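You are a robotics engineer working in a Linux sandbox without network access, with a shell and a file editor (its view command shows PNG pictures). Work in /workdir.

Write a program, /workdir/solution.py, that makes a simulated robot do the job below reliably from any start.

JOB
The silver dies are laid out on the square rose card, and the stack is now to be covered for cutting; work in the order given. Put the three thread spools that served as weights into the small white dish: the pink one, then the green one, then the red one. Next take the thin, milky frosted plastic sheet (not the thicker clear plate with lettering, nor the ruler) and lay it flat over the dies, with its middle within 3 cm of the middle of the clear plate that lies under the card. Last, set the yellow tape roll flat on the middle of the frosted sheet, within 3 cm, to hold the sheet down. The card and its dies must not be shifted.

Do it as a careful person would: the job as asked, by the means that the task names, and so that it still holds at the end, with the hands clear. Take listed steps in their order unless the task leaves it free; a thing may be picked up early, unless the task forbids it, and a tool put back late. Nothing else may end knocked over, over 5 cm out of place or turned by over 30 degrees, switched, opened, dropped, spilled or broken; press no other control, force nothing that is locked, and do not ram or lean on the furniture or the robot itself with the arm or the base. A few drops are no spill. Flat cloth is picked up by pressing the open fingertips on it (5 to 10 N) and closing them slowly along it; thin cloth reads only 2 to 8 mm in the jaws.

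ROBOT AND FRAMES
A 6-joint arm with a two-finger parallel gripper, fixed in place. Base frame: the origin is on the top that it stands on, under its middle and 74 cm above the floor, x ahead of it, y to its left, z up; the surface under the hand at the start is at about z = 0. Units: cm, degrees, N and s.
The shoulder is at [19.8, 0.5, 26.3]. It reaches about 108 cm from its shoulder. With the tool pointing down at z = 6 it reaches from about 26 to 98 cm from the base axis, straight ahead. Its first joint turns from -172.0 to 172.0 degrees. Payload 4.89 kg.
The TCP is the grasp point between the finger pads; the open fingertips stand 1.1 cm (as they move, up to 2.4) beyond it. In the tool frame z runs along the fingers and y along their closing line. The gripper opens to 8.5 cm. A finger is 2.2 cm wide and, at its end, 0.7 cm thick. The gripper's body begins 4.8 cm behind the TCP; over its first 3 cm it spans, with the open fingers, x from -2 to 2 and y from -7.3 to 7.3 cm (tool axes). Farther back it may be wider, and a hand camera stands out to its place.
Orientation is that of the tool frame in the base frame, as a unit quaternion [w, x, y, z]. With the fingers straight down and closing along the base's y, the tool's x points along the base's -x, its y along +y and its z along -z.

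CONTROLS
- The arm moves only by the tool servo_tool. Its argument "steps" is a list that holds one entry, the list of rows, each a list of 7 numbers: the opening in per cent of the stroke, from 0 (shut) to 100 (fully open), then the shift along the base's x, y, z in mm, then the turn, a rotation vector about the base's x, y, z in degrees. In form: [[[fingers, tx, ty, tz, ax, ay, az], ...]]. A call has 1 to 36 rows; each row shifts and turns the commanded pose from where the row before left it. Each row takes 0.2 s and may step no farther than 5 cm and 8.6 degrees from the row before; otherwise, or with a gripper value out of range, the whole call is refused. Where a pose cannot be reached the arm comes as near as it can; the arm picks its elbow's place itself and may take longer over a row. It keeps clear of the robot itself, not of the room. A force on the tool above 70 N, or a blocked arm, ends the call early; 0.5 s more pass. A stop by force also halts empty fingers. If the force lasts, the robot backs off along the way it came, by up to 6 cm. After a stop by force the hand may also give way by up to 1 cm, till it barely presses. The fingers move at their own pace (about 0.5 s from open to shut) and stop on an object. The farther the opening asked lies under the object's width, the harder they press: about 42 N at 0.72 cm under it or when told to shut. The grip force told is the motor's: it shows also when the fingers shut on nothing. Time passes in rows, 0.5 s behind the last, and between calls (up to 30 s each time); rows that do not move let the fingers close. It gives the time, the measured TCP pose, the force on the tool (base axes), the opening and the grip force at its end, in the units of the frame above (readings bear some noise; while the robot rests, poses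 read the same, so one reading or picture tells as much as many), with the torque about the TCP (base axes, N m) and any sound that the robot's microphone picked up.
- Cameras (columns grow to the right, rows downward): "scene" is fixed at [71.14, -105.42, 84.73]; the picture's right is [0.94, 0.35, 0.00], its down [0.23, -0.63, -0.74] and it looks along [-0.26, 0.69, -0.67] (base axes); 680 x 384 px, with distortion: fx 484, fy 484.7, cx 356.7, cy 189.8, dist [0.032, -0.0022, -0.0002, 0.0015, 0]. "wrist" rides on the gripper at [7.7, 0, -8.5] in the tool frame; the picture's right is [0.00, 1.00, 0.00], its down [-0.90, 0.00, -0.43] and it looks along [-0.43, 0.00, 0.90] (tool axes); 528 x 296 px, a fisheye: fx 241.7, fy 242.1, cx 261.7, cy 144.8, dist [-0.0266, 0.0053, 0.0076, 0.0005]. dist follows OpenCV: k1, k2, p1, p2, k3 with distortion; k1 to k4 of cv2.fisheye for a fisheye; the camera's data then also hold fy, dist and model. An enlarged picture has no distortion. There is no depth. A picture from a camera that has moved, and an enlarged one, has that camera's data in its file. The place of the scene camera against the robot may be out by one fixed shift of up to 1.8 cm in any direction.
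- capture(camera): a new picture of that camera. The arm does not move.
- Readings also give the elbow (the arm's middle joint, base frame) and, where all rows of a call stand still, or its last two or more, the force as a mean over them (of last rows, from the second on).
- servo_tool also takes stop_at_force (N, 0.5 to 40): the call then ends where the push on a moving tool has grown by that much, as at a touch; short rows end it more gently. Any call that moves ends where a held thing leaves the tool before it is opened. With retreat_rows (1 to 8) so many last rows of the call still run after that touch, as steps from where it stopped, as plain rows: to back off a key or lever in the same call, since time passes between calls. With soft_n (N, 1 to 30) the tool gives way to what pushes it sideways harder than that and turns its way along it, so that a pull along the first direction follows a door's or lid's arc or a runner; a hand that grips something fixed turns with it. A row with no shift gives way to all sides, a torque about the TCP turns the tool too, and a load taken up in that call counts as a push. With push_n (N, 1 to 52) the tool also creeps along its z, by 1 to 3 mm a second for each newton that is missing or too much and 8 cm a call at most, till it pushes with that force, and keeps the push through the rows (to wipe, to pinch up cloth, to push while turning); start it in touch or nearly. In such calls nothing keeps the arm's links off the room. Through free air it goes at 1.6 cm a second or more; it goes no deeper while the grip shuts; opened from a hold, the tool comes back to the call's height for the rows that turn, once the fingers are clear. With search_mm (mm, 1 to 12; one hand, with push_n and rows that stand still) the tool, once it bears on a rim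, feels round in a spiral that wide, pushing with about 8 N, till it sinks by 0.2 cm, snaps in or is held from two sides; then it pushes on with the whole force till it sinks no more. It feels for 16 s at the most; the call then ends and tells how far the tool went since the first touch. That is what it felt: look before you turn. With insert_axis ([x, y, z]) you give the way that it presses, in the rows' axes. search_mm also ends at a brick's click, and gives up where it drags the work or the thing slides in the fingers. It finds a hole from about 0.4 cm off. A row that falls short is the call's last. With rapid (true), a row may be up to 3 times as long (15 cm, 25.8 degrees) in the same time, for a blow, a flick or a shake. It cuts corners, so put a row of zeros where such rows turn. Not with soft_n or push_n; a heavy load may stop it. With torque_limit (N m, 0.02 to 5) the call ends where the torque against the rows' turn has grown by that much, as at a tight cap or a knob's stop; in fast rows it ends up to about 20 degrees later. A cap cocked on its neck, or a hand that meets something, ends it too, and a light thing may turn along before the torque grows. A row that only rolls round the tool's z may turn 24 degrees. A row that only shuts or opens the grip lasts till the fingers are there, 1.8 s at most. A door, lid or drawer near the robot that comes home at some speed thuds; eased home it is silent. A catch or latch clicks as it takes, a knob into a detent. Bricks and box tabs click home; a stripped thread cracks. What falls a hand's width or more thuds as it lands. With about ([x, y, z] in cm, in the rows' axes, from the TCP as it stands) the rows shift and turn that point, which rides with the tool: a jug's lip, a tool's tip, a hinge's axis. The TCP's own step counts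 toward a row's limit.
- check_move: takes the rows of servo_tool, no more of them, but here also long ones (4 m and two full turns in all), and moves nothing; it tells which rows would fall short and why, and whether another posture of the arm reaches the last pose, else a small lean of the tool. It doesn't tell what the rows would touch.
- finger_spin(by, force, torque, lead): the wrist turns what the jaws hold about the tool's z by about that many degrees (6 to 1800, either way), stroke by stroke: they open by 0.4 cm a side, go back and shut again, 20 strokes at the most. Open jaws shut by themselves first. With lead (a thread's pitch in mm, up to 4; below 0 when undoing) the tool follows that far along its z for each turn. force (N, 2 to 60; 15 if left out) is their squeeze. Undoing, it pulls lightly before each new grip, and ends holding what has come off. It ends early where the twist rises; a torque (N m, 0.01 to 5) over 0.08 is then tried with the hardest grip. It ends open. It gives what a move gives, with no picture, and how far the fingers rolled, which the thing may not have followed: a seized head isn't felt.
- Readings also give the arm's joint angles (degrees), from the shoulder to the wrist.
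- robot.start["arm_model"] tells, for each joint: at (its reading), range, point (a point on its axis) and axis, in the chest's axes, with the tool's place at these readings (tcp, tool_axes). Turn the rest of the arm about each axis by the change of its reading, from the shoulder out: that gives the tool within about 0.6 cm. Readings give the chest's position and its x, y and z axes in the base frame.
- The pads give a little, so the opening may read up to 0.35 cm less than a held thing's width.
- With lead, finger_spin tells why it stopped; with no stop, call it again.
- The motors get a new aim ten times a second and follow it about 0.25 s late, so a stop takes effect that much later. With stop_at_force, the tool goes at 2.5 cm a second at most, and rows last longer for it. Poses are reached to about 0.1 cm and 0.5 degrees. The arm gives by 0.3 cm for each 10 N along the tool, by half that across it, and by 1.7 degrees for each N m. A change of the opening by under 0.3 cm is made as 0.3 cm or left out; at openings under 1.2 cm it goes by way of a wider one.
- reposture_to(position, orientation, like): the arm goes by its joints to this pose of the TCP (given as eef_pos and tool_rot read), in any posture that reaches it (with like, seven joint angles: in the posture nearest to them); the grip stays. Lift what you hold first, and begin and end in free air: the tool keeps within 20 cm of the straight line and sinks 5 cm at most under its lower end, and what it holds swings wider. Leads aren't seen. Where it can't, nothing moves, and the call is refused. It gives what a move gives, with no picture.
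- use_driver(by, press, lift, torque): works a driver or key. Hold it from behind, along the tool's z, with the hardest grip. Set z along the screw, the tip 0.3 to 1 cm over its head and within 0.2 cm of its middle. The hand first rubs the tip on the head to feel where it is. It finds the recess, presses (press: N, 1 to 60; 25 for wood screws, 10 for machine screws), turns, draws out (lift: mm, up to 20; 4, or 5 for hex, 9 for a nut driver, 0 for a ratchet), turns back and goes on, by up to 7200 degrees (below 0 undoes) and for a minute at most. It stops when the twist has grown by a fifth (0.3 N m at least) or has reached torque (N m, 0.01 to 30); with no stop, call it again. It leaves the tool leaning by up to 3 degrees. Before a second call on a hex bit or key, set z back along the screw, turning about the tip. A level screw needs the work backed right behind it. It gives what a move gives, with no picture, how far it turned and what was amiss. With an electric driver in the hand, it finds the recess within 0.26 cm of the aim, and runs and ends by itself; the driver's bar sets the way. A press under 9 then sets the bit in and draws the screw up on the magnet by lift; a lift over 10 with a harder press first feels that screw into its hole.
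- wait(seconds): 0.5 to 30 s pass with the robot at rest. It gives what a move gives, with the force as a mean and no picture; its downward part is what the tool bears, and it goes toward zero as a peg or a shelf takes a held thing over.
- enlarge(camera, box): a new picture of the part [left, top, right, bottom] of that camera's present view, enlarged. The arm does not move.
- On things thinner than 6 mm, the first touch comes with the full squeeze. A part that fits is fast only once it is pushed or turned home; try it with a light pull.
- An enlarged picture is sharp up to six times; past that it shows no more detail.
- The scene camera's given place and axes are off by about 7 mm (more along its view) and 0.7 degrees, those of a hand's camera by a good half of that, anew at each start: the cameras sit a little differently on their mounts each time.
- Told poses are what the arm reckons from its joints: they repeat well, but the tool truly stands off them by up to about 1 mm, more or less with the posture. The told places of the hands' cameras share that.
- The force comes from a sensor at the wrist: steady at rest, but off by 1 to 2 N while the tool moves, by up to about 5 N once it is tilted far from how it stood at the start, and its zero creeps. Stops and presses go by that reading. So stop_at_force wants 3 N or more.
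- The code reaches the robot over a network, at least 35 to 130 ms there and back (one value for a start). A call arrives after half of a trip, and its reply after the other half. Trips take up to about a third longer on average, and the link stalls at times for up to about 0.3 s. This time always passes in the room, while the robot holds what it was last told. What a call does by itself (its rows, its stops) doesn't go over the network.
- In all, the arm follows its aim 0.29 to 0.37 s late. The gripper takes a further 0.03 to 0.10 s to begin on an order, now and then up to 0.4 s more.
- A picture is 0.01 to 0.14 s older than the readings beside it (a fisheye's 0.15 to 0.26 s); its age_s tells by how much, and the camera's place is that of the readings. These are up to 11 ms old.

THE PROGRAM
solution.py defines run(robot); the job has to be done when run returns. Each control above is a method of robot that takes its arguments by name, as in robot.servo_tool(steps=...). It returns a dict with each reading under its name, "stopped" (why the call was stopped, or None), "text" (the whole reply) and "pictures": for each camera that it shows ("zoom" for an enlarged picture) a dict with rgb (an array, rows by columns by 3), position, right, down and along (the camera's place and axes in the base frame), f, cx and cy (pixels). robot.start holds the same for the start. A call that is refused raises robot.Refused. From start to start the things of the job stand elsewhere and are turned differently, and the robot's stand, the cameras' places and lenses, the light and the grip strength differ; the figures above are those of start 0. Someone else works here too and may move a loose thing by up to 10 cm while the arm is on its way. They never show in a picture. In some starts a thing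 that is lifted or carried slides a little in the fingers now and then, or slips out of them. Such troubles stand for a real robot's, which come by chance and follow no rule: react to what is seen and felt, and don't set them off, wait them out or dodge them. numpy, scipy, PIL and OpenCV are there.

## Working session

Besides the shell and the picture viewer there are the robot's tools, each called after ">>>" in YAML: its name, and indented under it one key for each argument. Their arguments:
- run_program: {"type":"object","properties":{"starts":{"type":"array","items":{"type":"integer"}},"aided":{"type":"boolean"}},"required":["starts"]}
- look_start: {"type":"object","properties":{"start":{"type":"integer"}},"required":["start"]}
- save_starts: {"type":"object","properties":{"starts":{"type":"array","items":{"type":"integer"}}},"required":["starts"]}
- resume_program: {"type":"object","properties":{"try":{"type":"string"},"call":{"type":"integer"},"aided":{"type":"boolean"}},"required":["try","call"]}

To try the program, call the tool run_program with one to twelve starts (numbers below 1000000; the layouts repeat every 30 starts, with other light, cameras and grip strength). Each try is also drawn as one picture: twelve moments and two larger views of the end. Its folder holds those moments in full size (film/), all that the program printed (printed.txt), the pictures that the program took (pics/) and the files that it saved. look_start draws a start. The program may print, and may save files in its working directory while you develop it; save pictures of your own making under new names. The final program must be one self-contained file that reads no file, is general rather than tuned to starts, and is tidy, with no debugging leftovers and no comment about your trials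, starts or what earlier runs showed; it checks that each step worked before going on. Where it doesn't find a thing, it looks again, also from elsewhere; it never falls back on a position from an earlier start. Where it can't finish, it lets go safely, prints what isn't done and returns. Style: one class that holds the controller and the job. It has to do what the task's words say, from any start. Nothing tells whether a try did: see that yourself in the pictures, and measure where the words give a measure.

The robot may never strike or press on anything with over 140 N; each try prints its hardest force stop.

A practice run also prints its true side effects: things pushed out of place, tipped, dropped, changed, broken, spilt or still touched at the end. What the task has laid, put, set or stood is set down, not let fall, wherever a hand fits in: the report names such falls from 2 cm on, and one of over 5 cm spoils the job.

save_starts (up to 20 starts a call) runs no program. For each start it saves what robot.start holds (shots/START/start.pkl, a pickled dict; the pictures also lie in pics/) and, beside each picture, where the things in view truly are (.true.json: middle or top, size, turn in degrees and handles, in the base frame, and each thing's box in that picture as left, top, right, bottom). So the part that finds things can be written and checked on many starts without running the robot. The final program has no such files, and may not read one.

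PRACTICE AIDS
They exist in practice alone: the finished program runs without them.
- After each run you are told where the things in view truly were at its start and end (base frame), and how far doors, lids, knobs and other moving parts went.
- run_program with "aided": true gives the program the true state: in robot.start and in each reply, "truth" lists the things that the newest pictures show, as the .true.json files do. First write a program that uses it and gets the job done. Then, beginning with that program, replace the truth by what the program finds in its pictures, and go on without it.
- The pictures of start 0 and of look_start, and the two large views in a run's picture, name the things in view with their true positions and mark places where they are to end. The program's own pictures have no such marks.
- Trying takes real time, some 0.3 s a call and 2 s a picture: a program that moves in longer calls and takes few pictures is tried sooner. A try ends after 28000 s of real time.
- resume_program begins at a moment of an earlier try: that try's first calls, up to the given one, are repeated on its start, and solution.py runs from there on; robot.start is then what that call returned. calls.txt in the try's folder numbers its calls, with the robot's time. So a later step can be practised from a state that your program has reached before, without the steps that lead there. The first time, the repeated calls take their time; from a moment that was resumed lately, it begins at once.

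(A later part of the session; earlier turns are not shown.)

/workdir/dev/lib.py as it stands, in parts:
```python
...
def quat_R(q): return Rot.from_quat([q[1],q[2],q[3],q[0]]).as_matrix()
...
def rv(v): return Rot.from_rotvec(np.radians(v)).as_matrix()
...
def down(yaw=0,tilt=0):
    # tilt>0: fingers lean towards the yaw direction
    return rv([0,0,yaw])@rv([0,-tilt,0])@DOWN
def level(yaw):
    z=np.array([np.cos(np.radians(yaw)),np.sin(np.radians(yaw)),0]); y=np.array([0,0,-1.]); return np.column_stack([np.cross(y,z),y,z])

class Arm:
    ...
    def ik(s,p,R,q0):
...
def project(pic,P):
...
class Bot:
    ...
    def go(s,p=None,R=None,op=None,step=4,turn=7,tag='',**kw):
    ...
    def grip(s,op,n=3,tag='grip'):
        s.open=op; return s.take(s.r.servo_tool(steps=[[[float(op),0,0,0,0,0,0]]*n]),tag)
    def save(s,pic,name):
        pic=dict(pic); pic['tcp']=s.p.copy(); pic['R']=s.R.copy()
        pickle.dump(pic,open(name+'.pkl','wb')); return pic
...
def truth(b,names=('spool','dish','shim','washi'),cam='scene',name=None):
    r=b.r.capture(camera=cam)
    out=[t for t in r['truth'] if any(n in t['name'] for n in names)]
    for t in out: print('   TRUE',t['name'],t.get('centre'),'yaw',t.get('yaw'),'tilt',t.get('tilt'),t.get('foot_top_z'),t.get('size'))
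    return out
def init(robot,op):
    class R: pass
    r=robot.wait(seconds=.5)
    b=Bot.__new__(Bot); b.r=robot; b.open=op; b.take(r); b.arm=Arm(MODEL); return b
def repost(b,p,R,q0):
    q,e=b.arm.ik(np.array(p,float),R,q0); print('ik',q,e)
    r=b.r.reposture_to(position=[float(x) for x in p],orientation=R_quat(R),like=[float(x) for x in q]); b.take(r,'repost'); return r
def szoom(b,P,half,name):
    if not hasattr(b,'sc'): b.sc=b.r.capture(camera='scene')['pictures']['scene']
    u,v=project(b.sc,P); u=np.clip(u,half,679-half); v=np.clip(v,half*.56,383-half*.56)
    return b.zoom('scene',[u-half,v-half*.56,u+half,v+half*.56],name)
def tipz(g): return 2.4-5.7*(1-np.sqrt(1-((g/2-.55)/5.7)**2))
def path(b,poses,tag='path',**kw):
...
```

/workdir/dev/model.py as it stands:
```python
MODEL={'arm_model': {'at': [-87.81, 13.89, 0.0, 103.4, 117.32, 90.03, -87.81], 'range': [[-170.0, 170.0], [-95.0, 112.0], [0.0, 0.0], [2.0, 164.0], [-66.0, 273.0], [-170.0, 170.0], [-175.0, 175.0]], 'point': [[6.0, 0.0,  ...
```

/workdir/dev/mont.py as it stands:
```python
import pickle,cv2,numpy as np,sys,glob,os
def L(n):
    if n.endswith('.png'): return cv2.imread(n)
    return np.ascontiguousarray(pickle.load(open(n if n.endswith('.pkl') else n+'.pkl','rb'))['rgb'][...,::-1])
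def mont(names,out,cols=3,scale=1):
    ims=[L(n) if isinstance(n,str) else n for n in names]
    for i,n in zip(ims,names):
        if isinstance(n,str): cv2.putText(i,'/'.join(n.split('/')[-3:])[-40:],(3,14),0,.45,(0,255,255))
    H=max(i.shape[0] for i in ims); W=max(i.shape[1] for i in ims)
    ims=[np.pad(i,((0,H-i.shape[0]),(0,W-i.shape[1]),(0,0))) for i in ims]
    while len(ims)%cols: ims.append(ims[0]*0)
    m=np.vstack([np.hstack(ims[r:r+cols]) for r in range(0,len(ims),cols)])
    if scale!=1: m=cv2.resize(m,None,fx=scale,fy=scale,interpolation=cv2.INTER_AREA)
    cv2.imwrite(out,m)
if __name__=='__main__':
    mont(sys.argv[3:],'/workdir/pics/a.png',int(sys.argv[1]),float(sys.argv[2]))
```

View /workdir/pics/a.png

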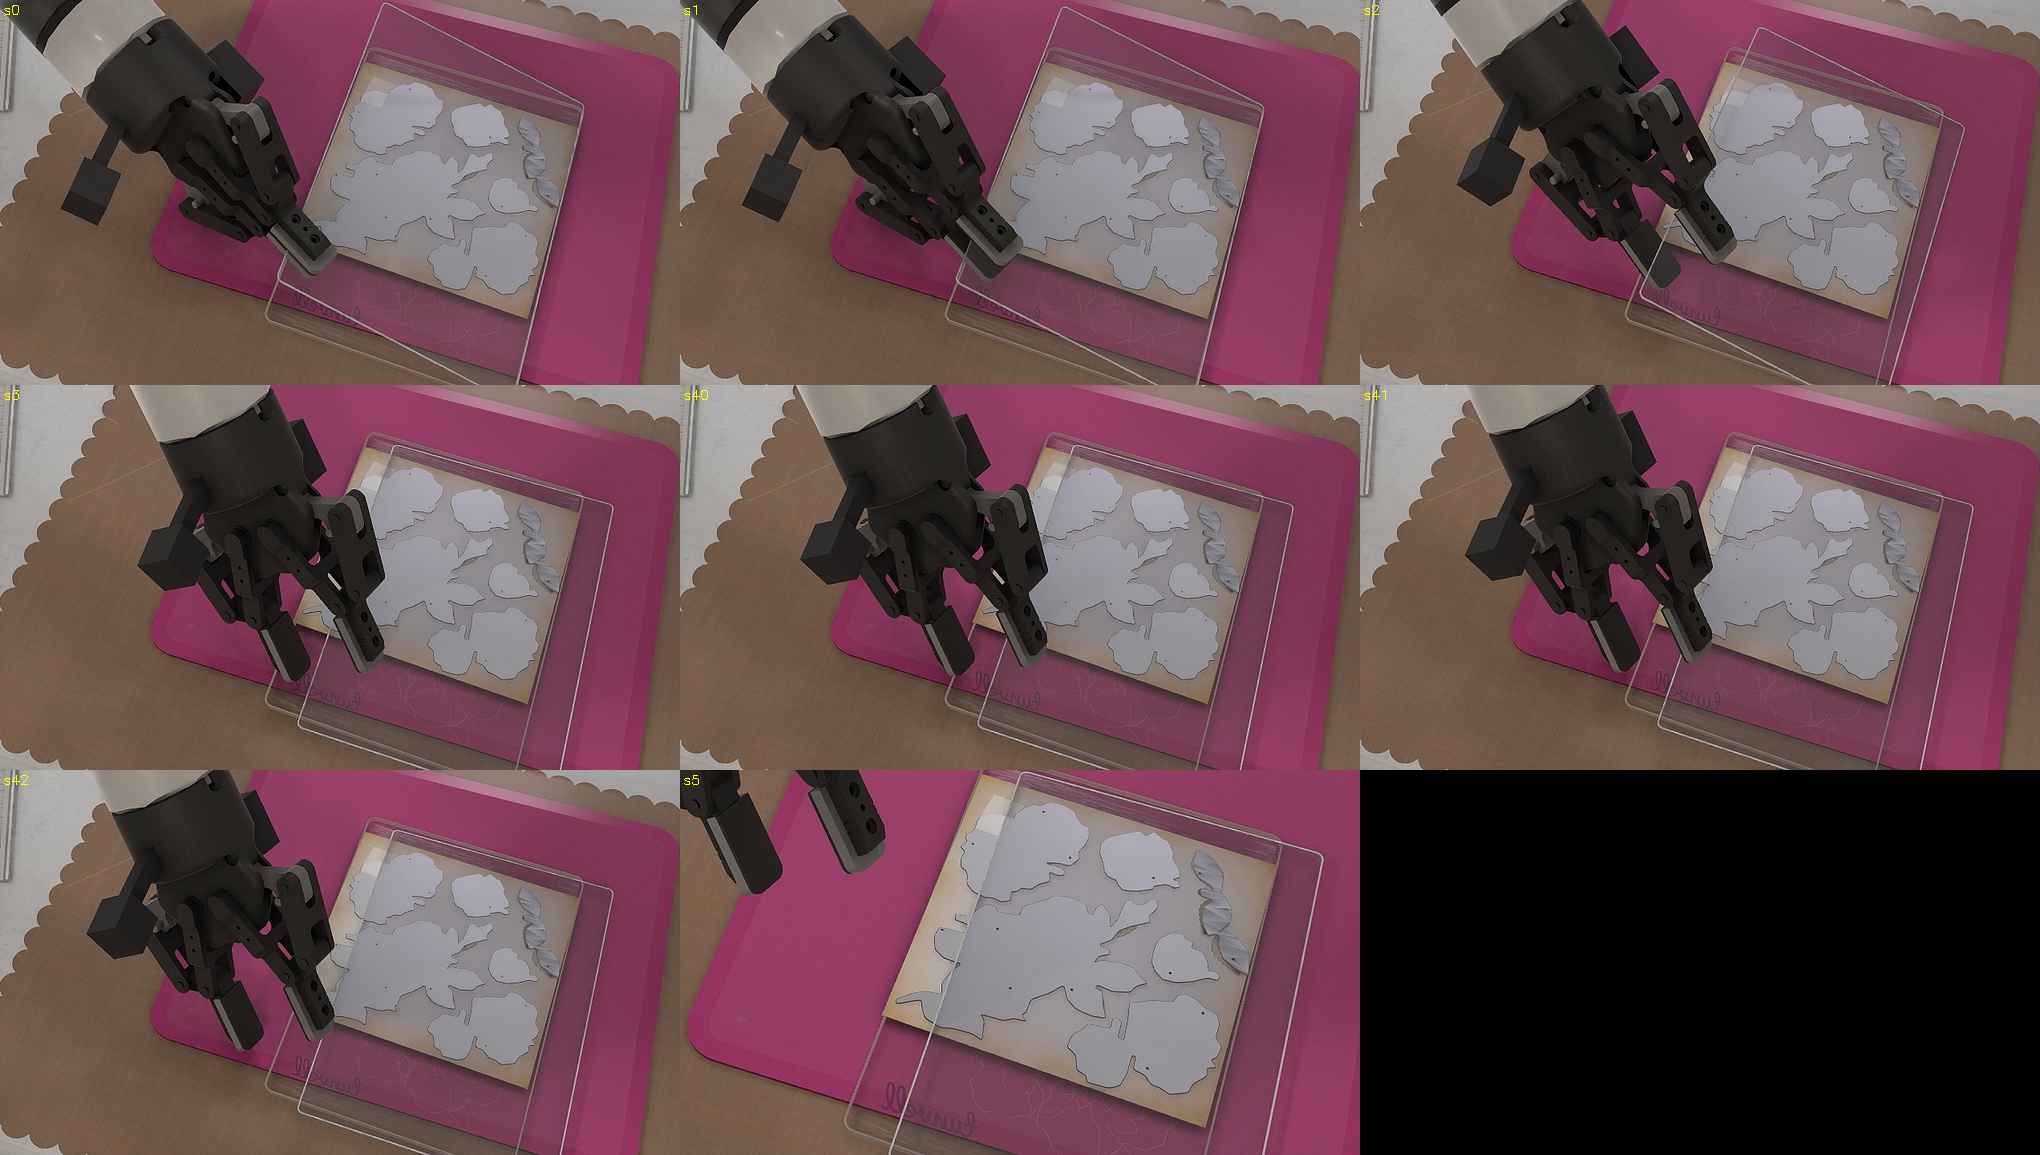

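```bash
cd /workdir/dev; cat > e5.py <<'E'
BETA=30
def run(robot):
    b=init(robot,0)
    ALL=['shim','die','card','plate']
    c=np.array([57.6,-49.8,12.0]); yaw=-1.
    n=np.array([np.cos(np.radians(yaw)),np.sin(np.radians(yaw)),0]); m=np.cross([0,0,1],n)
    R0=level(-23); off=c-b.p; off[2]=0       # tcp -> centre, level
    goal=np.array([64.6,-48.2,0.7])
    far=goal+7.75*n
    def held(theta,lift):
        Q=rv(m*theta); return far+[0,0,lift]+Q@(-7.75*n-off),Q@R0
    b.go(*held(18,4),step=1.5,turn=2)
    b.go(*held(18,.2),step=.5,stop_at_force=4)
    b.go(*held(18,.2))
    truth(b,['shim'])
    along=-off@m; e_tool=R0.T@(off-7.75*n+along*m); print('edge in tool',e_tool)
    def rest(theta,beta,g,slide=0):
        e=far+rv(m*theta)@(-15.5*n)+along*m
        R=rv(m*beta)@R0
        loc=e_tool+[0,g/2,tipz(g)-tipz(0)]+slide*(R0.T@n)
        return e-R@loc,R,g/8.5*100
    path(b,[rest(17,18,1.5)]*2)
    truth(b,['shim'])
    path(b,[rest(17-5*t,18+4*t,1.5+3.5*t) for t in np.linspace(0,1,11)[1:]])
    truth(b,['shim']); szoom(b,[60,-52,3],110,'s2')
    path(b,[rest(12-4*t,22+(BETA-22)*t,5) for t in np.linspace(0,1,9)[1:]],stop_at_force=6)
    truth(b,['shim']); szoom(b,[60,-52,3],110,'s3')
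    p=b.p.copy()
    for k in range(4):
        b.go(p-n*(k+1)*1.0,step=.2)
        truth(b,['shim']); szoom(b,[60,-52,3],110,f's4{k}')
    b.go(p-n*6+[0,0,1],step=.5)
    b.go(p-n*7+[0,0,12],step=2)
    truth(b,ALL); szoom(b,[63,-50,1],80,'s5')
E
cat lib.py model.py e5.py > ../solution.py
```

```text
(no output)
```

>>> resume_program:
  try: "007_start0"
  call: 70
  aided: true

```text
start 0: the program ran to its end; ended at 116 s after 30 calls; force stops 0; side effects: none; picture: runs/009_start0/film.png
truly, at the start (base frame, cm): thread spool middle [62.7, -48.3, 2.8], turned 0.0 degrees; small white dish middle [66.6, -3.5, 1.8], turned -75.0 degrees; thread spool middle [69.1, -50.7, 2.8], turned 0.0 degrees; thread spool middle [66.3, -41.0, 2.8], turned 0.0 degrees; frosted plastic shim middle [22.6, -61.0, 0.0], turned 38.0 degrees; stack of plate, topper and dies top [64.9, -48.2, 0.7], turned -1.0 degrees; washi tape roll middle [88.3, -35.8, 0.8], turned 122.0 degrees; clear grid ruler middle [27.6, -36.5, 0.1], turned 113.0 degrees; smooth top plate middle [-5.5, -58.5, 0.2], turned 89.0 degrees; cutter power button middle [-19.4, -42.3, 11.9], slid to -0.0 (shut 0.0, open 0.2)
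truly, at the end (base frame, cm): thread spool middle [68.3, -3.6, 2.9], turned 17.0 degrees; small white dish middle [66.6, -3.5, 1.8], turned -75.0 degrees; thread spool middle [65.7, -2.2, 3.0], turned -38.0 degrees; thread spool middle [65.7, -5.0, 3.0], turned 81.0 degrees; frosted plastic shim middle [65.0, -48.1, 0.7], turned 0.0 degrees; stack of plate, topper and dies top [64.9, -48.2, 0.7], turned -1.0 degrees; washi tape roll middle [88.3, -35.8, 0.8], turned 122.0 degrees; rose spray die middle [62.9, -48.0, 0.6], turned -2.0 degrees; brown non-stick liner middle [61.6, -47.6, 0.0], turned 0.0 degrees; scored cutting plate middle [64.9, -48.2, 0.4], turned -1.0 degrees; pink rose topper card middle [64.9, -46.1, 0.6], turned -2.0 degrees; double rose die middle [60.7, -42.2, 0.6], turned -2.0 degrees; low-tack tape piece middle [59.1, -40.5, 0.6], turned 0.0 degrees; pink silicone mat middle [63.7, -44.2, 0.1], turned 0.0 degrees; rose and bud die middle [68.8, -50.6, 0.6], turned -2.0 degrees; rosebud die middle [69.8, -45.8, 0.6], turned -2.0 degrees
truly, parts that move: cutter power button slides from 0 (shut) to 2 (open) mm: -0 at the start, -0 to -0 on the way, -0 at the end
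q [-70.6, 52.4, 0.0, 88.3, 27.4, -45.8, 66.5] 
   TRUE frosted plastic shim [65.0, -48.2, 2.9] yaw 0.0 tilt 16 [0.6, 5.3] [15.5, 22.9, 0.1]
path t 101.1 p [58.53, -56.54, 5.99] F [0.7, 2.5, -1.2] T [-0.23, -0.02, -0.3] gap 5.04 gf 0.3 q [-69.5, 52.2, 0.0, 85.6, 20.4, -48.5, 62.4] 
   TRUE frosted plastic shim [65.0, -48.1, 2.2] yaw 0.0 tilt 11 [0.6, 3.8] [15.5, 22.9, 0.1]
path t 103.8 p [58.63, -56.52, 4.68] F [0.7, 1.7, 0.2] T [-0.12, 0.15, -0.16] gap 5.04 gf 0.3 q [-68.1, 53.4, 0.0, 81.2, 9.0, -53.5, 54.6] 
   TRUE frosted plastic shim [65.1, -48.0, 1.5] yaw 0.0 tilt 6 [0.6, 2.5] [15.5, 22.9, 0.1]
 t 105.8 p [57.6, -56.54, 4.73] F [0.9, 2.1, -0.4] T [-0.18, 0.08, -0.25] gap 5.04 gf 0.4 q [-69.1, 52.9, 0.0, 82.3, 9.2, -52.7, 53.9] 
   TRUE frosted plastic shim [65.0, -48.1, 1.3] yaw 0.0 tilt 5 [0.6, 2.1] [15.5, 22.9, 0.1]
 t 107.8 p [56.66, -56.45, 4.69] F [1.2, 1.9, -0.2] T [-0.15, 0.08, -0.24] gap 5.04 gf 0.6 q [-70.0, 52.4, 0.0, 83.5, 9.5, -51.9, 53.2] 
   TRUE frosted plastic shim [64.9, -48.1, 1.1] yaw -1.0 tilt 3 [0.6, 1.6] [15.5, 22.9, 0.1]
 t 109.9 p [55.66, -56.52, 4.68] F [1.6, 2.2, 0.4] T [-0.15, 0.19, -0.28] gap 5.04 gf 0.0 q [-71.0, 52.1, 0.0, 84.4, 9.6, -51.1, 52.5] 
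   TRUE frosted plastic shim [65.0, -48.1, 0.7] yaw 0.0 tilt 0 [0.6, 0.8] [15.5, 22.9, 0.1]
 t 112.2 p [54.64, -56.4, 4.68] F [1.4, 1.8, -0.2] T [-0.13, 0.12, -0.23] gap 5.04 gf 0.1 q [-72.0, 51.6, 0.0, 85.6, 9.9, -50.4, 51.7] 
   TRUE frosted plastic shim [65.0, -48.1, 0.7] yaw 0.0 tilt 0 [0.6, 0.8] [15.5, 22.9, 0.1]
 t 114.1 p [52.64, -56.46, 5.65] F [0.9, 2.4, -0.4] T [-0.17, 0.06, -0.29] gap 5.04 gf 0.1 q [-74.1, 49.9, 0.0, 87.5, 9.0, -48.7, 50.0] 
 t 116.1 p [51.61, -56.35, 16.71] F [1.0, 1.8, -0.3] T [-0.16, 0.05, -0.23] gap 5.04 gf 0.1 q [-75.1, 39.5, 0.0, 87.1, -2.5, -47.9, 49.2] 
   TRUE frosted plastic shim [65.0, -48.1, 0.7] yaw 0.0 tilt 0 [0.6, 0.8] [15.5, 22.9, 0.1]
   TRUE stack of plate, topper and dies None yaw -1.0 tilt None None [16.0, 23.4]
   TRUE rose spray die [62.9, -48.0, 0.6] yaw -2.0 tilt 0 [0.6, 0.7] [10.6, 10.6, 0.1]
   TRUE scored cutting plate [64.9, -48.2, 0.4] yaw -1.0 tilt 0 [0.2, 0.5] [15.5, 22.9, 0.3]
   TRUE pink rose topper card [64.9, -46.1, 0.6] yaw -2.0 tilt 0 [0.5, 0.6] [15.2, 15.2, 0.0]
   TRUE double rose die [60.7, -42.2, 0.6] yaw -2.0 tilt 0 [0.6, 0.7] [5.8, 6.8, 0.1]
   TRUE rose and bud die [68.8, -50.6, 0.6] yaw -2.0 tilt 0 [0.6, 0.7] [6.5, 6.1, 0.1]
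   TRUE rosebud die [69.8, -45.8, 0.6] yaw -2.0 tilt 0 [0.6, 0.7] [3.2, 2.8, 0.1]
```

```bash
cd /workdir/runs/009_start0; python3 ../../dev/mont.py 3 .8 s2 s3 s40 s41 s42 s5; head -8 printed.txt | cut -c1-150
```

```text
 t 91.0 p [50.03, -58.01, 12.01] F [1.2, 1.9, -1.2] T [-0.12, -0.05, -0.25] gap 0.07 gf 34.5 q [-80.5, 46.8, 0.0, 101.7, 58.5, -32.5, 90.1] 
 t 93.7 p [57.7, -56.34, 9.39] F [1.1, 2.6, -0.5] T [-0.19, 0.1, -0.33] gap 0.07 gf 33.8 q [-70.8, 48.6, 0.0, 88.9, 23.8, -45.9, 65.9] 
 t 96.0 p [57.76, -56.45, 5.56] F [1.1, 2.4, 0.3] T [-0.11, 0.2, -0.3] gap 0.07 gf 33.8 q [-70.8, 52.6, 0.0, 88.5, 27.9, -45.6, 66.5] 
 t 97.0 p [57.76, -56.43, 5.54] F [1.2, 2.2, 0.2] T [-0.13, 0.19, -0.28] gap 0.07 gf 33.7 q [-70.7, 52.6, 0.0, 88.3, 27.2, -45.9, 65.8] 
   TRUE frosted plastic shim [64.9, -48.3, 3.1] yaw -1.0 tilt 18 [0.7, 5.6] [15.5, 22.9, 0.1]
edge in tool [ 0.12  0.   -0.3 ]
path t 98.2 p [57.96, -56.48, 5.91] F [1.1, 2.6, -0.9] T [-0.17, 0.01, -0.32] gap 1.49 gf 0.1 q [-70.6, 52.4, 0.0, 88.3, 27.4, -45.8, 66.5] 
   TRUE frosted plastic shim [65.0, -48.2, 2.9] yaw 0.0 tilt 16 [0.6, 5.3] [15.5, 22.9, 0.1]
```

View /workdir/pics/a.png

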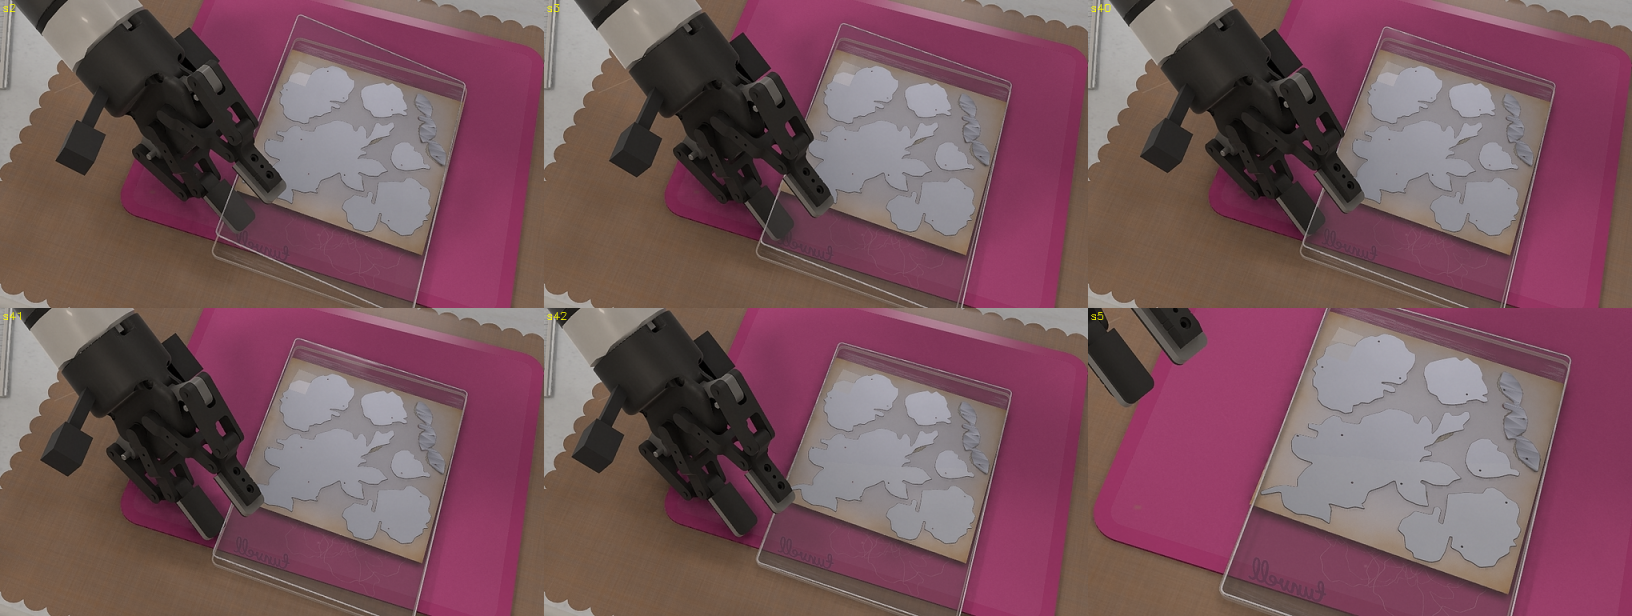

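```bash
cd /workdir/dev; cat > e6.py <<'E'
import time
class TB(Bot):
    prev={}
    def take(s,r,tag=''):
        s.last=r; s.p=np.array(r['eef_pos']); s.R=quat_R(r['tool_rot']); s.T=r.get('truth') or s.T
        print(tag,'t',r['time_s'],'p',r['eef_pos'],'F',r['wrist_force'],'gap',r['finger_gap'],'gf',r['grasp_force'],'STOP '+str(r['stopped']) if r['stopped'] else '', [l for l in r['text'].split('\n') if 'sound' in l or 'hear' in l])
        k=0
        for t in s.T:
            if 'centre' not in t or 'yaw' not in t: continue
            nm=t['name']
            if 'spool' in nm: nm+=str(k); k+=1
            v=(t['centre'],t['yaw'],t['tilt'])
            if nm in s.prev and s.prev[nm]!=v: print('      MOVED',nm,v,'rel',np.round(s.R.T@(np.array(t['centre'])-s.p),2))
            s.prev[nm]=v
        return r
    def get(s,n): return [t for t in s.T if n in t['name']]
    def pos(s,n,k=0): return np.array(s.get(n)[k].get('centre') or s.get(n)[k].get('top'))
    def snap(s,name,box=None,cam='wrist'):
        r=s.r.enlarge(camera=cam,box=box) if box else s.r.capture(camera=cam)
        pic=dict(list(r['pictures'].values())[0]); pic['truth']=r['truth']; pic['gap']=r['finger_gap']; s.take(r,'snap '+name); return s.save(pic,name)
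def feasible(b,p,R,q7=0):
    a=np.degrees(np.arctan2(p[1],p[0]-6))-8
    q,e=b.arm.ik(np.array(p,float),R,[a,60,0,50,100,90,q7]); return e<.01 and q[3]>12 and abs(q[6])<170,q
def flipped(h,t): return down(h,t)@rv([0,0,180])
def run(robot):
    b=TB(robot); b.T=robot.start['truth']; b.take(robot.start)
    Z=[150,30,374,254]
    st=b.pos('stack')
    b.go([st[0]+4,st[1],24],down(0)); b.snap('v0',Z)
    b.go([st[0],st[1]+4,20],down(60)); b.snap('v1',Z)
    b.go([st[0],st[1]-4,20],down(-120)); b.snap('v2',Z)
    for k in range(3):
        d=b.pos('dish'); rad=np.degrees(np.arctan2(d[1],d[0]-6)); h=rad+(0,30,-30)[k]
        tilt=0 if np.hypot(d[0]-6,d[1])<86 else 15
        s=b.pos('spool',k)
        b.go([s[0],s[1],12],down(-20,tilt),op=55); b.snap(f'sp{k}',[200,80,324,204])
        s=b.pos('spool',k)
        if s[2]>3.5 or b.get('spool')[k]['tilt']>20: print('odd spool'); continue
        b.go([s[0],s[1],12]); b.go([s[0],s[1],s[2]+2.2],step=2)
        b.grip(20)
        b.go([s[0],s[1],12],step=2)
        if b.last['finger_gap']<2.3: b.snap(f'lost{k}',cam='scene'); continue
        d=b.pos('dish')
        b.go([d[0],d[1],13],down(h,tilt),step=2.5); b.snap(f'dish{k}',[162,40,362,240])
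        if b.last['finger_gap']<2.3: b.snap(f'lost{k}',cam='scene'); continue
        d=b.pos('dish')
        a=np.radians(rad+(-30+60,-30-60,-30+180)[k]); t=d[:2]+1.9*np.array([np.cos(a),np.sin(a)])
        b.go([t[0],t[1],12]); b.go([t[0],t[1],7],step=2)
        b.go([t[0],t[1],4.0],step=.15,stop_at_force=3)
        b.grip(42); b.go([t[0],t[1],13],step=2)
    b.snap('dishend',[162,40,362,240])
    c=b.pos('shim')
    b.go([c[0]+2,c[1]-3,26],down(0),op=100); b.snap('sheet',Z)
    c=b.pos('shim'); yaw=b.get('shim')[0]['yaw']
    b.grip(45)
    R=level(16); g=c*[1,1,0]+[-.7,-11.1,.05]
    if abs(yaw-38)<3 and abs(c[1]+61)<.5:
        repost(b,g+[-6,-.2,14],R,[-104,70,0,40,30,25,90])
        b.go(g+[-6,-.2,0],R,step=2,stop_at_force=8)
        b.go(g,R,step=1,stop_at_force=6)
        b.grip(0)
        b.go(g+[0,0,4],R,step=1); b.go(g+[3,9,10],R,step=1.5)
        R0=level(-23)
        repost(b,[st[0]-8,-57,12],R0,[-70,46,0,95,51,-44,90])
        sc=robot.start['pictures']['scene']; u,v=project(sc,st+[0,0,10]); u=int(np.clip(u,120,559)); v=int(np.clip(v,68,315))
        b.snap('held',[u-120,v-68,u+120,v+68],'scene'); b.snap('heldw',Z)
        if b.last['finger_gap']>0.03:
            c=b.pos('shim'); yaw=-1.
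            n=np.array([np.cos(np.radians(yaw)),np.sin(np.radians(yaw)),0]); m=np.cross([0,0,1],n)
            off=c-b.p; off[2]=0; far=st+7.45*n
            def held(theta,lift):
                Q=rv(m*theta); return far+[0,0,lift]+Q@(-7.75*n-off),Q@R0
            b.go(*held(18,4),step=1.5,turn=2); b.go(*held(18,.2),step=.5,stop_at_force=5); b.go(*held(18,.2))
            along=-off@m; e_tool=R0.T@(off-7.75*n+along*m)
            def rest(theta,beta,g):
                e=far+rv(m*theta)@(-15.5*n)+along*m; R=rv(m*beta)@R0
                return e-R@(e_tool+[0,g/2,tipz(g)-tipz(0)]),R,g/8.5*100
            path(b,[rest(17,18,1.5)]*2)
            path(b,[rest(17-5*t,18+4*t,1.5+3.5*t) for t in np.linspace(0,1,11)[1:]])
            path(b,[rest(12-4*t,22+8*t,5) for t in np.linspace(0,1,9)[1:]],stop_at_force=6)
            p=b.p.copy(); b.go(p-n*4.5,step=.2); b.go(p-n*7+[0,0,14],step=2)
        else: b.go(b.p+[0,0,8],op=100)
        repost(b,[st[0]+4,st[1],24],down(0),[-45,40,0,75,115,90,-45]); b.grip(100)
    b.go([st[0]+4,st[1],24],down(0)); b.snap('laid',Z)
    for it in range(2):
        t=b.pos('washi'); h=np.degrees(np.arctan2(t[1],t[0]-6))+10
        for tilt in range(10,65,5):
            R=flipped(h,tilt); g=np.array([t[0],t[1],.25])-R@[-1.1*.6,0,2.1]+[0,0,.44*np.sin(np.radians(tilt))]
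            ok,q=feasible(b,g,R,160)
            if ok and feasible(b,g+[0,0,7],R,160)[0]: break
        print('tilt',tilt,q)
        if it==0: b.go(None,down(-120)); 
        b.go(g+[0,0,7]-R[:,2]*4,R,op=80); b.snap(f'tape{it}',Z)
        if np.linalg.norm(t-b.pos('washi'))<.3: break
    b.go(g+[0,0,4]); b.go(g,step=.5,stop_at_force=5); b.grip(45)
    b.go(g+[0,0,5],step=1.5); b.snap('tapeheld',Z)
    c=b.pos('shim')
    if np.linalg.norm(c-st)>4: c=st
    d=c-b.pos('washi'); d[2]=0
    b.go(b.p+d,step=2.5); d=c-b.pos('washi'); d[2]=0
    b.go(b.p+d+[0,0,-3]); b.go(b.p+[0,0,-2],step=.1,stop_at_force=3); b.grip(70)
    b.go(b.p+[0,0,14]); b.snap('end',Z)
E
cat lib.py model.py e6.py > ../solution.py
```

```text
(no output)
```

>>> run_program:
  starts: [27,1,3,4]
  aided: true

```text
start 27: the program crashed; ended at 3 s after 2 calls; force stops 0; side effects: none; picture: runs/010_start27/film.png
truly, at the start (base frame, cm): thread spool middle [62.7, -48.3, 2.8], turned 0.0 degrees; small white dish middle [76.6, 1.1, 1.8], turned -116.0 degrees; thread spool middle [69.1, -50.7, 2.8], turned 0.0 degrees; thread spool middle [66.3, -41.0, 2.8], turned 0.0 degrees; frosted plastic shim middle [22.6, -61.0, 0.0], turned 38.0 degrees; stack of plate, topper and dies top [64.9, -48.2, 0.7], turned -1.0 degrees; washi tape roll middle [96.2, -54.2, 0.8], turned 62.0 degrees; clear grid ruler middle [27.6, -36.5, 0.1], turned 113.0 degrees; smooth top plate middle [-5.5, -58.5, 0.2], turned 89.0 degrees
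truly, at the end (base frame, cm): thread spool middle [62.7, -48.3, 2.8], turned 0.0 degrees; small white dish middle [76.6, 1.1, 1.8], turned -116.0 degrees; thread spool middle [69.1, -50.7, 2.8], turned 0.0 degrees; thread spool middle [66.3, -41.0, 2.8], turned 0.0 degrees; frosted plastic shim middle [22.6, -61.0, 0.0], turned 38.0 degrees; stack of plate, topper and dies top [64.9, -48.2, 0.7], turned -1.0 degrees; washi tape roll middle [96.2, -54.2, 0.8], turned 62.0 degrees; rosebud die middle [69.8, -45.8, 0.6], turned -2.0 degrees; rose and bud die middle [68.8, -50.6, 0.6], turned -2.0 degrees; pink rose topper card middle [64.9, -46.1, 0.6], turned -2.0 degrees; scored cutting plate middle [64.9, -48.2, 0.4], turned -1.0 degrees; leaf trio die middle [70.7, -42.4, 0.6], turned 0.0 degrees; rose spray die middle [62.9, -48.0, 0.6], turned -2.0 degrees; single rose die middle [66.4, -41.0, 0.6], turned -2.0 degrees; pink silicone mat middle [63.7, -44.2, 0.1], turned 0.0 degrees; brown non-stick liner middle [61.6, -47.6, 0.0], turned 0.0 degrees
 t 0.0 p [21.74, -46.71, 31.19] F [0.0, 0.0, 0.0] gap 8.53 gf 0.1  []
 t 3.2 p [68.92, -48.09, 23.97] F [-0.4, 0.3, -0.3] gap 8.53 gf 0.2  []
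Traceback (most recent call last):
  File "solution.py", line 144, in run
    b.go([st[0]+4,st[1],24],down(0)); b.snap('v0',Z)
                                      ~~~~~~^^^^^^^^
  File "solution.py", line 135, in snap
    pic=dict(list(r['pictures'].values())[0]); pic['truth']=r['truth']; pic['gap']=r['finger_gap']; s.take(r,'snap '+name); return s.save(pic,name)
                                                                                   ~^^^^^^^^^^^^^^
KeyError: 'finger_gap'

start 1: the program crashed; ended at 4 s after 2 calls; force stops 0; side effects: none; picture: runs/010_start1/film.png
truly, at the start (base frame, cm): thread spool middle [67.7, -48.3, 2.8], turned 0.0 degrees; small white dish middle [86.0, -21.0, 1.8], turned 7.0 degrees; thread spool middle [74.1, -50.7, 2.8], turned 0.0 degrees; thread spool middle [71.3, -41.0, 2.8], turned 0.0 degrees; frosted plastic shim middle [27.6, -61.0, 0.0], turned 38.0 degrees; stack of plate, topper and dies top [69.9, -48.2, 0.7], turned -1.0 degrees; washi tape roll middle [93.5, -35.9, 0.8], turned 18.0 degrees; clear grid ruler middle [32.6, -36.5, 0.1], turned 113.0 degrees; blue ball stylus middle [55.8, -20.6, 0.5], turned 3.0 degrees
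truly, at the end (base frame, cm): thread spool middle [67.7, -48.3, 2.8], turned 0.0 degrees; small white dish middle [86.0, -21.0, 1.8], turned 7.0 degrees; thread spool middle [74.1, -50.7, 2.8], turned 0.0 degrees; thread spool middle [71.3, -41.0, 2.8], turned 0.0 degrees; frosted plastic shim middle [27.6, -61.0, 0.0], turned 38.0 degrees; stack of plate, topper and dies top [69.9, -48.2, 0.7], turned -1.0 degrees; washi tape roll middle [93.5, -35.9, 0.8], turned 18.0 degrees; rosebud die middle [74.8, -45.8, 0.6], turned -2.0 degrees; rose and bud die middle [73.8, -50.6, 0.6], turned -2.0 degrees; pink rose topper card middle [69.9, -46.1, 0.6], turned -2.0 degrees; scored cutting plate middle [69.9, -48.2, 0.4], turned -1.0 degrees; leaf trio die middle [75.7, -42.4, 0.6], turned 0.0 degrees; rose spray die middle [67.9, -48.0, 0.6], turned -2.0 degrees; single rose die middle [71.4, -41.0, 0.6], turned -2.0 degrees; pink silicone mat middle [68.7, -44.2, 0.1], turned 0.0 degrees; brown non-stick liner middle [66.6, -47.6, 0.0], turned 0.0 degrees
 t 0.0 p [26.68, -34.77, 30.52] F [0.0, 0.0, 0.0] gap 8.53 gf 0.1  []
 t 3.4 p [73.9, -48.1, 24.03] F [-0.1, 1.6, -0.3] gap 8.53 gf 0.1  []
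Traceback (most recent call last):
  File "solution.py", line 144, in run
    b.go([st[0]+4,st[1],24],down(0)); b.snap('v0',Z)
                                      ~~~~~~^^^^^^^^
  File "solution.py", line 135, in snap
    pic=dict(list(r['pictures'].values())[0]); pic['truth']=r['truth']; pic['gap']=r['finger_gap']; s.take(r,'snap '+name); return s.save(pic,name)
                                                                                   ~^^^^^^^^^^^^^^
KeyError: 'finger_gap'

start 3: the program crashed; ended at 4 s after 2 calls; force stops 0; side effects: none; picture: runs/010_start3/film.png
truly, at the start (base frame, cm): thread spool middle [57.7, -48.3, 2.8], turned 0.0 degrees; small white dish middle [60.5, -4.6, 1.8], turned 157.0 degrees; thread spool middle [64.1, -50.7, 2.8], turned 0.0 degrees; thread spool middle [61.3, -41.0, 2.8], turned 0.0 degrees; frosted plastic shim middle [17.6, -61.0, 0.0], turned 38.0 degrees; stack of plate, topper and dies top [59.9, -48.2, 0.7], turned -1.0 degrees; washi tape roll middle [90.6, -46.5, 0.8], turned -21.0 degrees; clear grid ruler middle [22.6, -36.5, 0.1], turned 113.0 degrees; cutter power button middle [-24.4, -42.3, 11.9], slid to -0.0 (shut 0.0, open 0.2); smooth top plate middle [-10.5, -58.5, 0.2], turned 89.0 degrees; cutter pause button middle [-24.4, -38.8, 11.9], slid to -0.0 (shut 0.0, open 0.2); die cutting machine middle [-23.0, -36.5, 6.1], turned 0.0 degrees
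truly, at the end (base frame, cm): thread spool middle [57.7, -48.3, 2.8], turned 0.0 degrees; small white dish middle [60.5, -4.6, 1.8], turned 157.0 degrees; thread spool middle [64.1, -50.7, 2.8], turned 0.0 degrees; thread spool middle [61.3, -41.0, 2.8], turned 0.0 degrees; frosted plastic shim middle [17.6, -61.0, 0.0], turned 38.0 degrees; stack of plate, topper and dies top [59.9, -48.2, 0.7], turned -1.0 degrees; washi tape roll middle [90.6, -46.5, 0.8], turned -21.0 degrees; rosebud die middle [64.8, -45.8, 0.6], turned -2.0 degrees; rose and bud die middle [63.8, -50.6, 0.6], turned -2.0 degrees; pink rose topper card middle [59.9, -46.1, 0.6], turned -2.0 degrees; scored cutting plate middle [59.9, -48.2, 0.4], turned -1.0 degrees; leaf trio die middle [65.7, -42.4, 0.6], turned 0.0 degrees; rose spray die middle [57.9, -48.0, 0.6], turned -2.0 degrees; single rose die middle [61.4, -41.0, 0.6], turned -2.0 degrees; pink silicone mat middle [58.7, -44.2, 0.1], turned 0.0 degrees; brown non-stick liner middle [56.6, -47.6, 0.0], turned 0.0 degrees
truly, parts that move: cutter power button slides from 0 (shut) to 2 (open) mm: -0 at the start, -0 to -0 on the way, -0 at the end; cutter pause button slides from 0 (shut) to 2 (open) mm: -0 at the start, -0 to -0 on the way, -0 at the end
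 t 0.0 p [7.69, -45.35, 29.05] F [0.0, 0.0, 0.0] gap 8.52 gf 0.2  []
 t 3.9 p [63.99, -48.21, 23.99] F [-0.2, -0.1, -0.2] gap 8.52 gf 0.1  []
Traceback (most recent call last):
  File "solution.py", line 144, in run
    b.go([st[0]+4,st[1],24],down(0)); b.snap('v0',Z)
                                      ~~~~~~^^^^^^^^
  File "solution.py", line 135, in snap
    pic=dict(list(r['pictures'].values())[0]); pic['truth']=r['truth']; pic['gap']=r['finger_gap']; s.take(r,'snap '+name); return s.save(pic,name)
                                                                                   ~^^^^^^^^^^^^^^
KeyError: 'finger_gap'

start 4: the program crashed; ended at 4 s after 2 calls; force stops 0; side effects: none; picture: runs/010_start4/film.png
truly, at the start (base frame, cm): thread spool middle [67.7, -48.3, 2.8], turned 0.0 degrees; small white dish middle [75.9, -3.9, 1.8], turned -111.0 degrees; thread spool middle [74.1, -50.7, 2.8], turned 0.0 degrees; thread spool middle [71.3, -41.0, 2.8], turned 0.0 degrees; frosted plastic shim middle [27.6, -61.0, 0.0], turned 38.0 degrees; stack of plate, topper and dies top [69.9, -48.2, 0.7], turned -1.0 degrees; washi tape roll middle [97.0, -40.2, 0.8], turned -1.0 degrees; clear grid ruler middle [32.6, -36.5, 0.1], turned 113.0 degrees; cutter power button middle [-14.4, -42.3, 11.9], slid to -0.0 (shut 0.0, open 0.2); cutter pause button middle [-14.4, -38.8, 11.9], slid to -0.0 (shut 0.0, open 0.2); cutter reverse button middle [-14.4, -35.2, 11.9], slid to -0.0 (shut 0.0, open 0.2); smooth top plate middle [-0.5, -58.5, 0.2], turned 89.0 degrees
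truly, at the end (base frame, cm): thread spool middle [67.7, -48.3, 2.8], turned 0.0 degrees; small white dish middle [75.9, -3.9, 1.8], turned -111.0 degrees; thread spool middle [74.1, -50.7, 2.8], turned 0.0 degrees; thread spool middle [71.3, -41.0, 2.8], turned 0.0 degrees; frosted plastic shim middle [27.6, -61.0, 0.0], turned 38.0 degrees; stack of plate, topper and dies top [69.9, -48.2, 0.7], turned -1.0 degrees; washi tape roll middle [97.0, -40.2, 0.8], turned -1.0 degrees; rosebud die middle [74.8, -45.8, 0.6], turned -2.0 degrees; rose and bud die middle [73.8, -50.6, 0.6], turned -2.0 degrees; pink rose topper card middle [69.9, -46.1, 0.6], turned -2.0 degrees; scored cutting plate middle [69.9, -48.2, 0.4], turned -1.0 degrees; leaf trio die middle [75.7, -42.4, 0.6], turned 0.0 degrees; rose spray die middle [67.9, -48.0, 0.6], turned -2.0 degrees; single rose die middle [71.4, -41.0, 0.6], turned -2.0 degrees; pink silicone mat middle [68.7, -44.2, 0.1], turned 0.0 degrees; brown non-stick liner middle [66.6, -47.6, 0.0], turned 0.0 degrees
truly, parts that move: cutter power button slides from 0 (shut) to 2 (open) mm: -0 at the start, -0 to -0 on the way, -0 at the end; cutter pause button slides from 0 (shut) to 2 (open) mm: -0 at the start, -0 to -0 on the way, -0 at the end; cutter reverse button slides from 0 (shut) to 2 (open) mm: -0 at the start, -0 to -0 on the way, -0 at the end
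 t 0.0 p [21.03, -42.59, 35.64] F [0.0, 0.0, 0.0] gap 8.53 gf 0.2  []
 t 3.7 p [74.0, -48.16, 24.05] F [-0.5, 0.5, -0.6] gap 8.53 gf 0.0  []
Traceback (most recent call last):
  File "solution.py", line 144, in run
    b.go([st[0]+4,st[1],24],down(0)); b.snap('v0',Z)
                                      ~~~~~~^^^^^^^^
  File "solution.py", line 135, in snap
    pic=dict(list(r['pictures'].values())[0]); pic['truth']=r['truth']; pic['gap']=r['finger_gap']; s.take(r,'snap '+name); return s.save(pic,name)
                                                                                   ~^^^^^^^^^^^^^^
KeyError: 'finger_gap'
```

```bash
ls /workdir/runs
```

```text
003_start0
004_start0
005_start0
006_start0
007_start0
008_start0
009_start0
010_start1
010_start27
010_start3
010_start4
```

```bash
cd /workdir/dev; python3 - <<'E'
s=open('e6.py').read()
s=s.replace("pic['gap']=r['finger_gap']; s.take(r,'snap '+name)","pic['gap']=s.last['finger_gap']; s.take({**s.last,**r},'snap '+name)")
s=s.replace("import time\n","import time,sys\nsys.stdout=open('log.txt','w',buffering=1)\n")
open('e6.py','w').write(s)
E
cat lib.py model.py e6.py > ../solution.py
```

```text
(no output)
```

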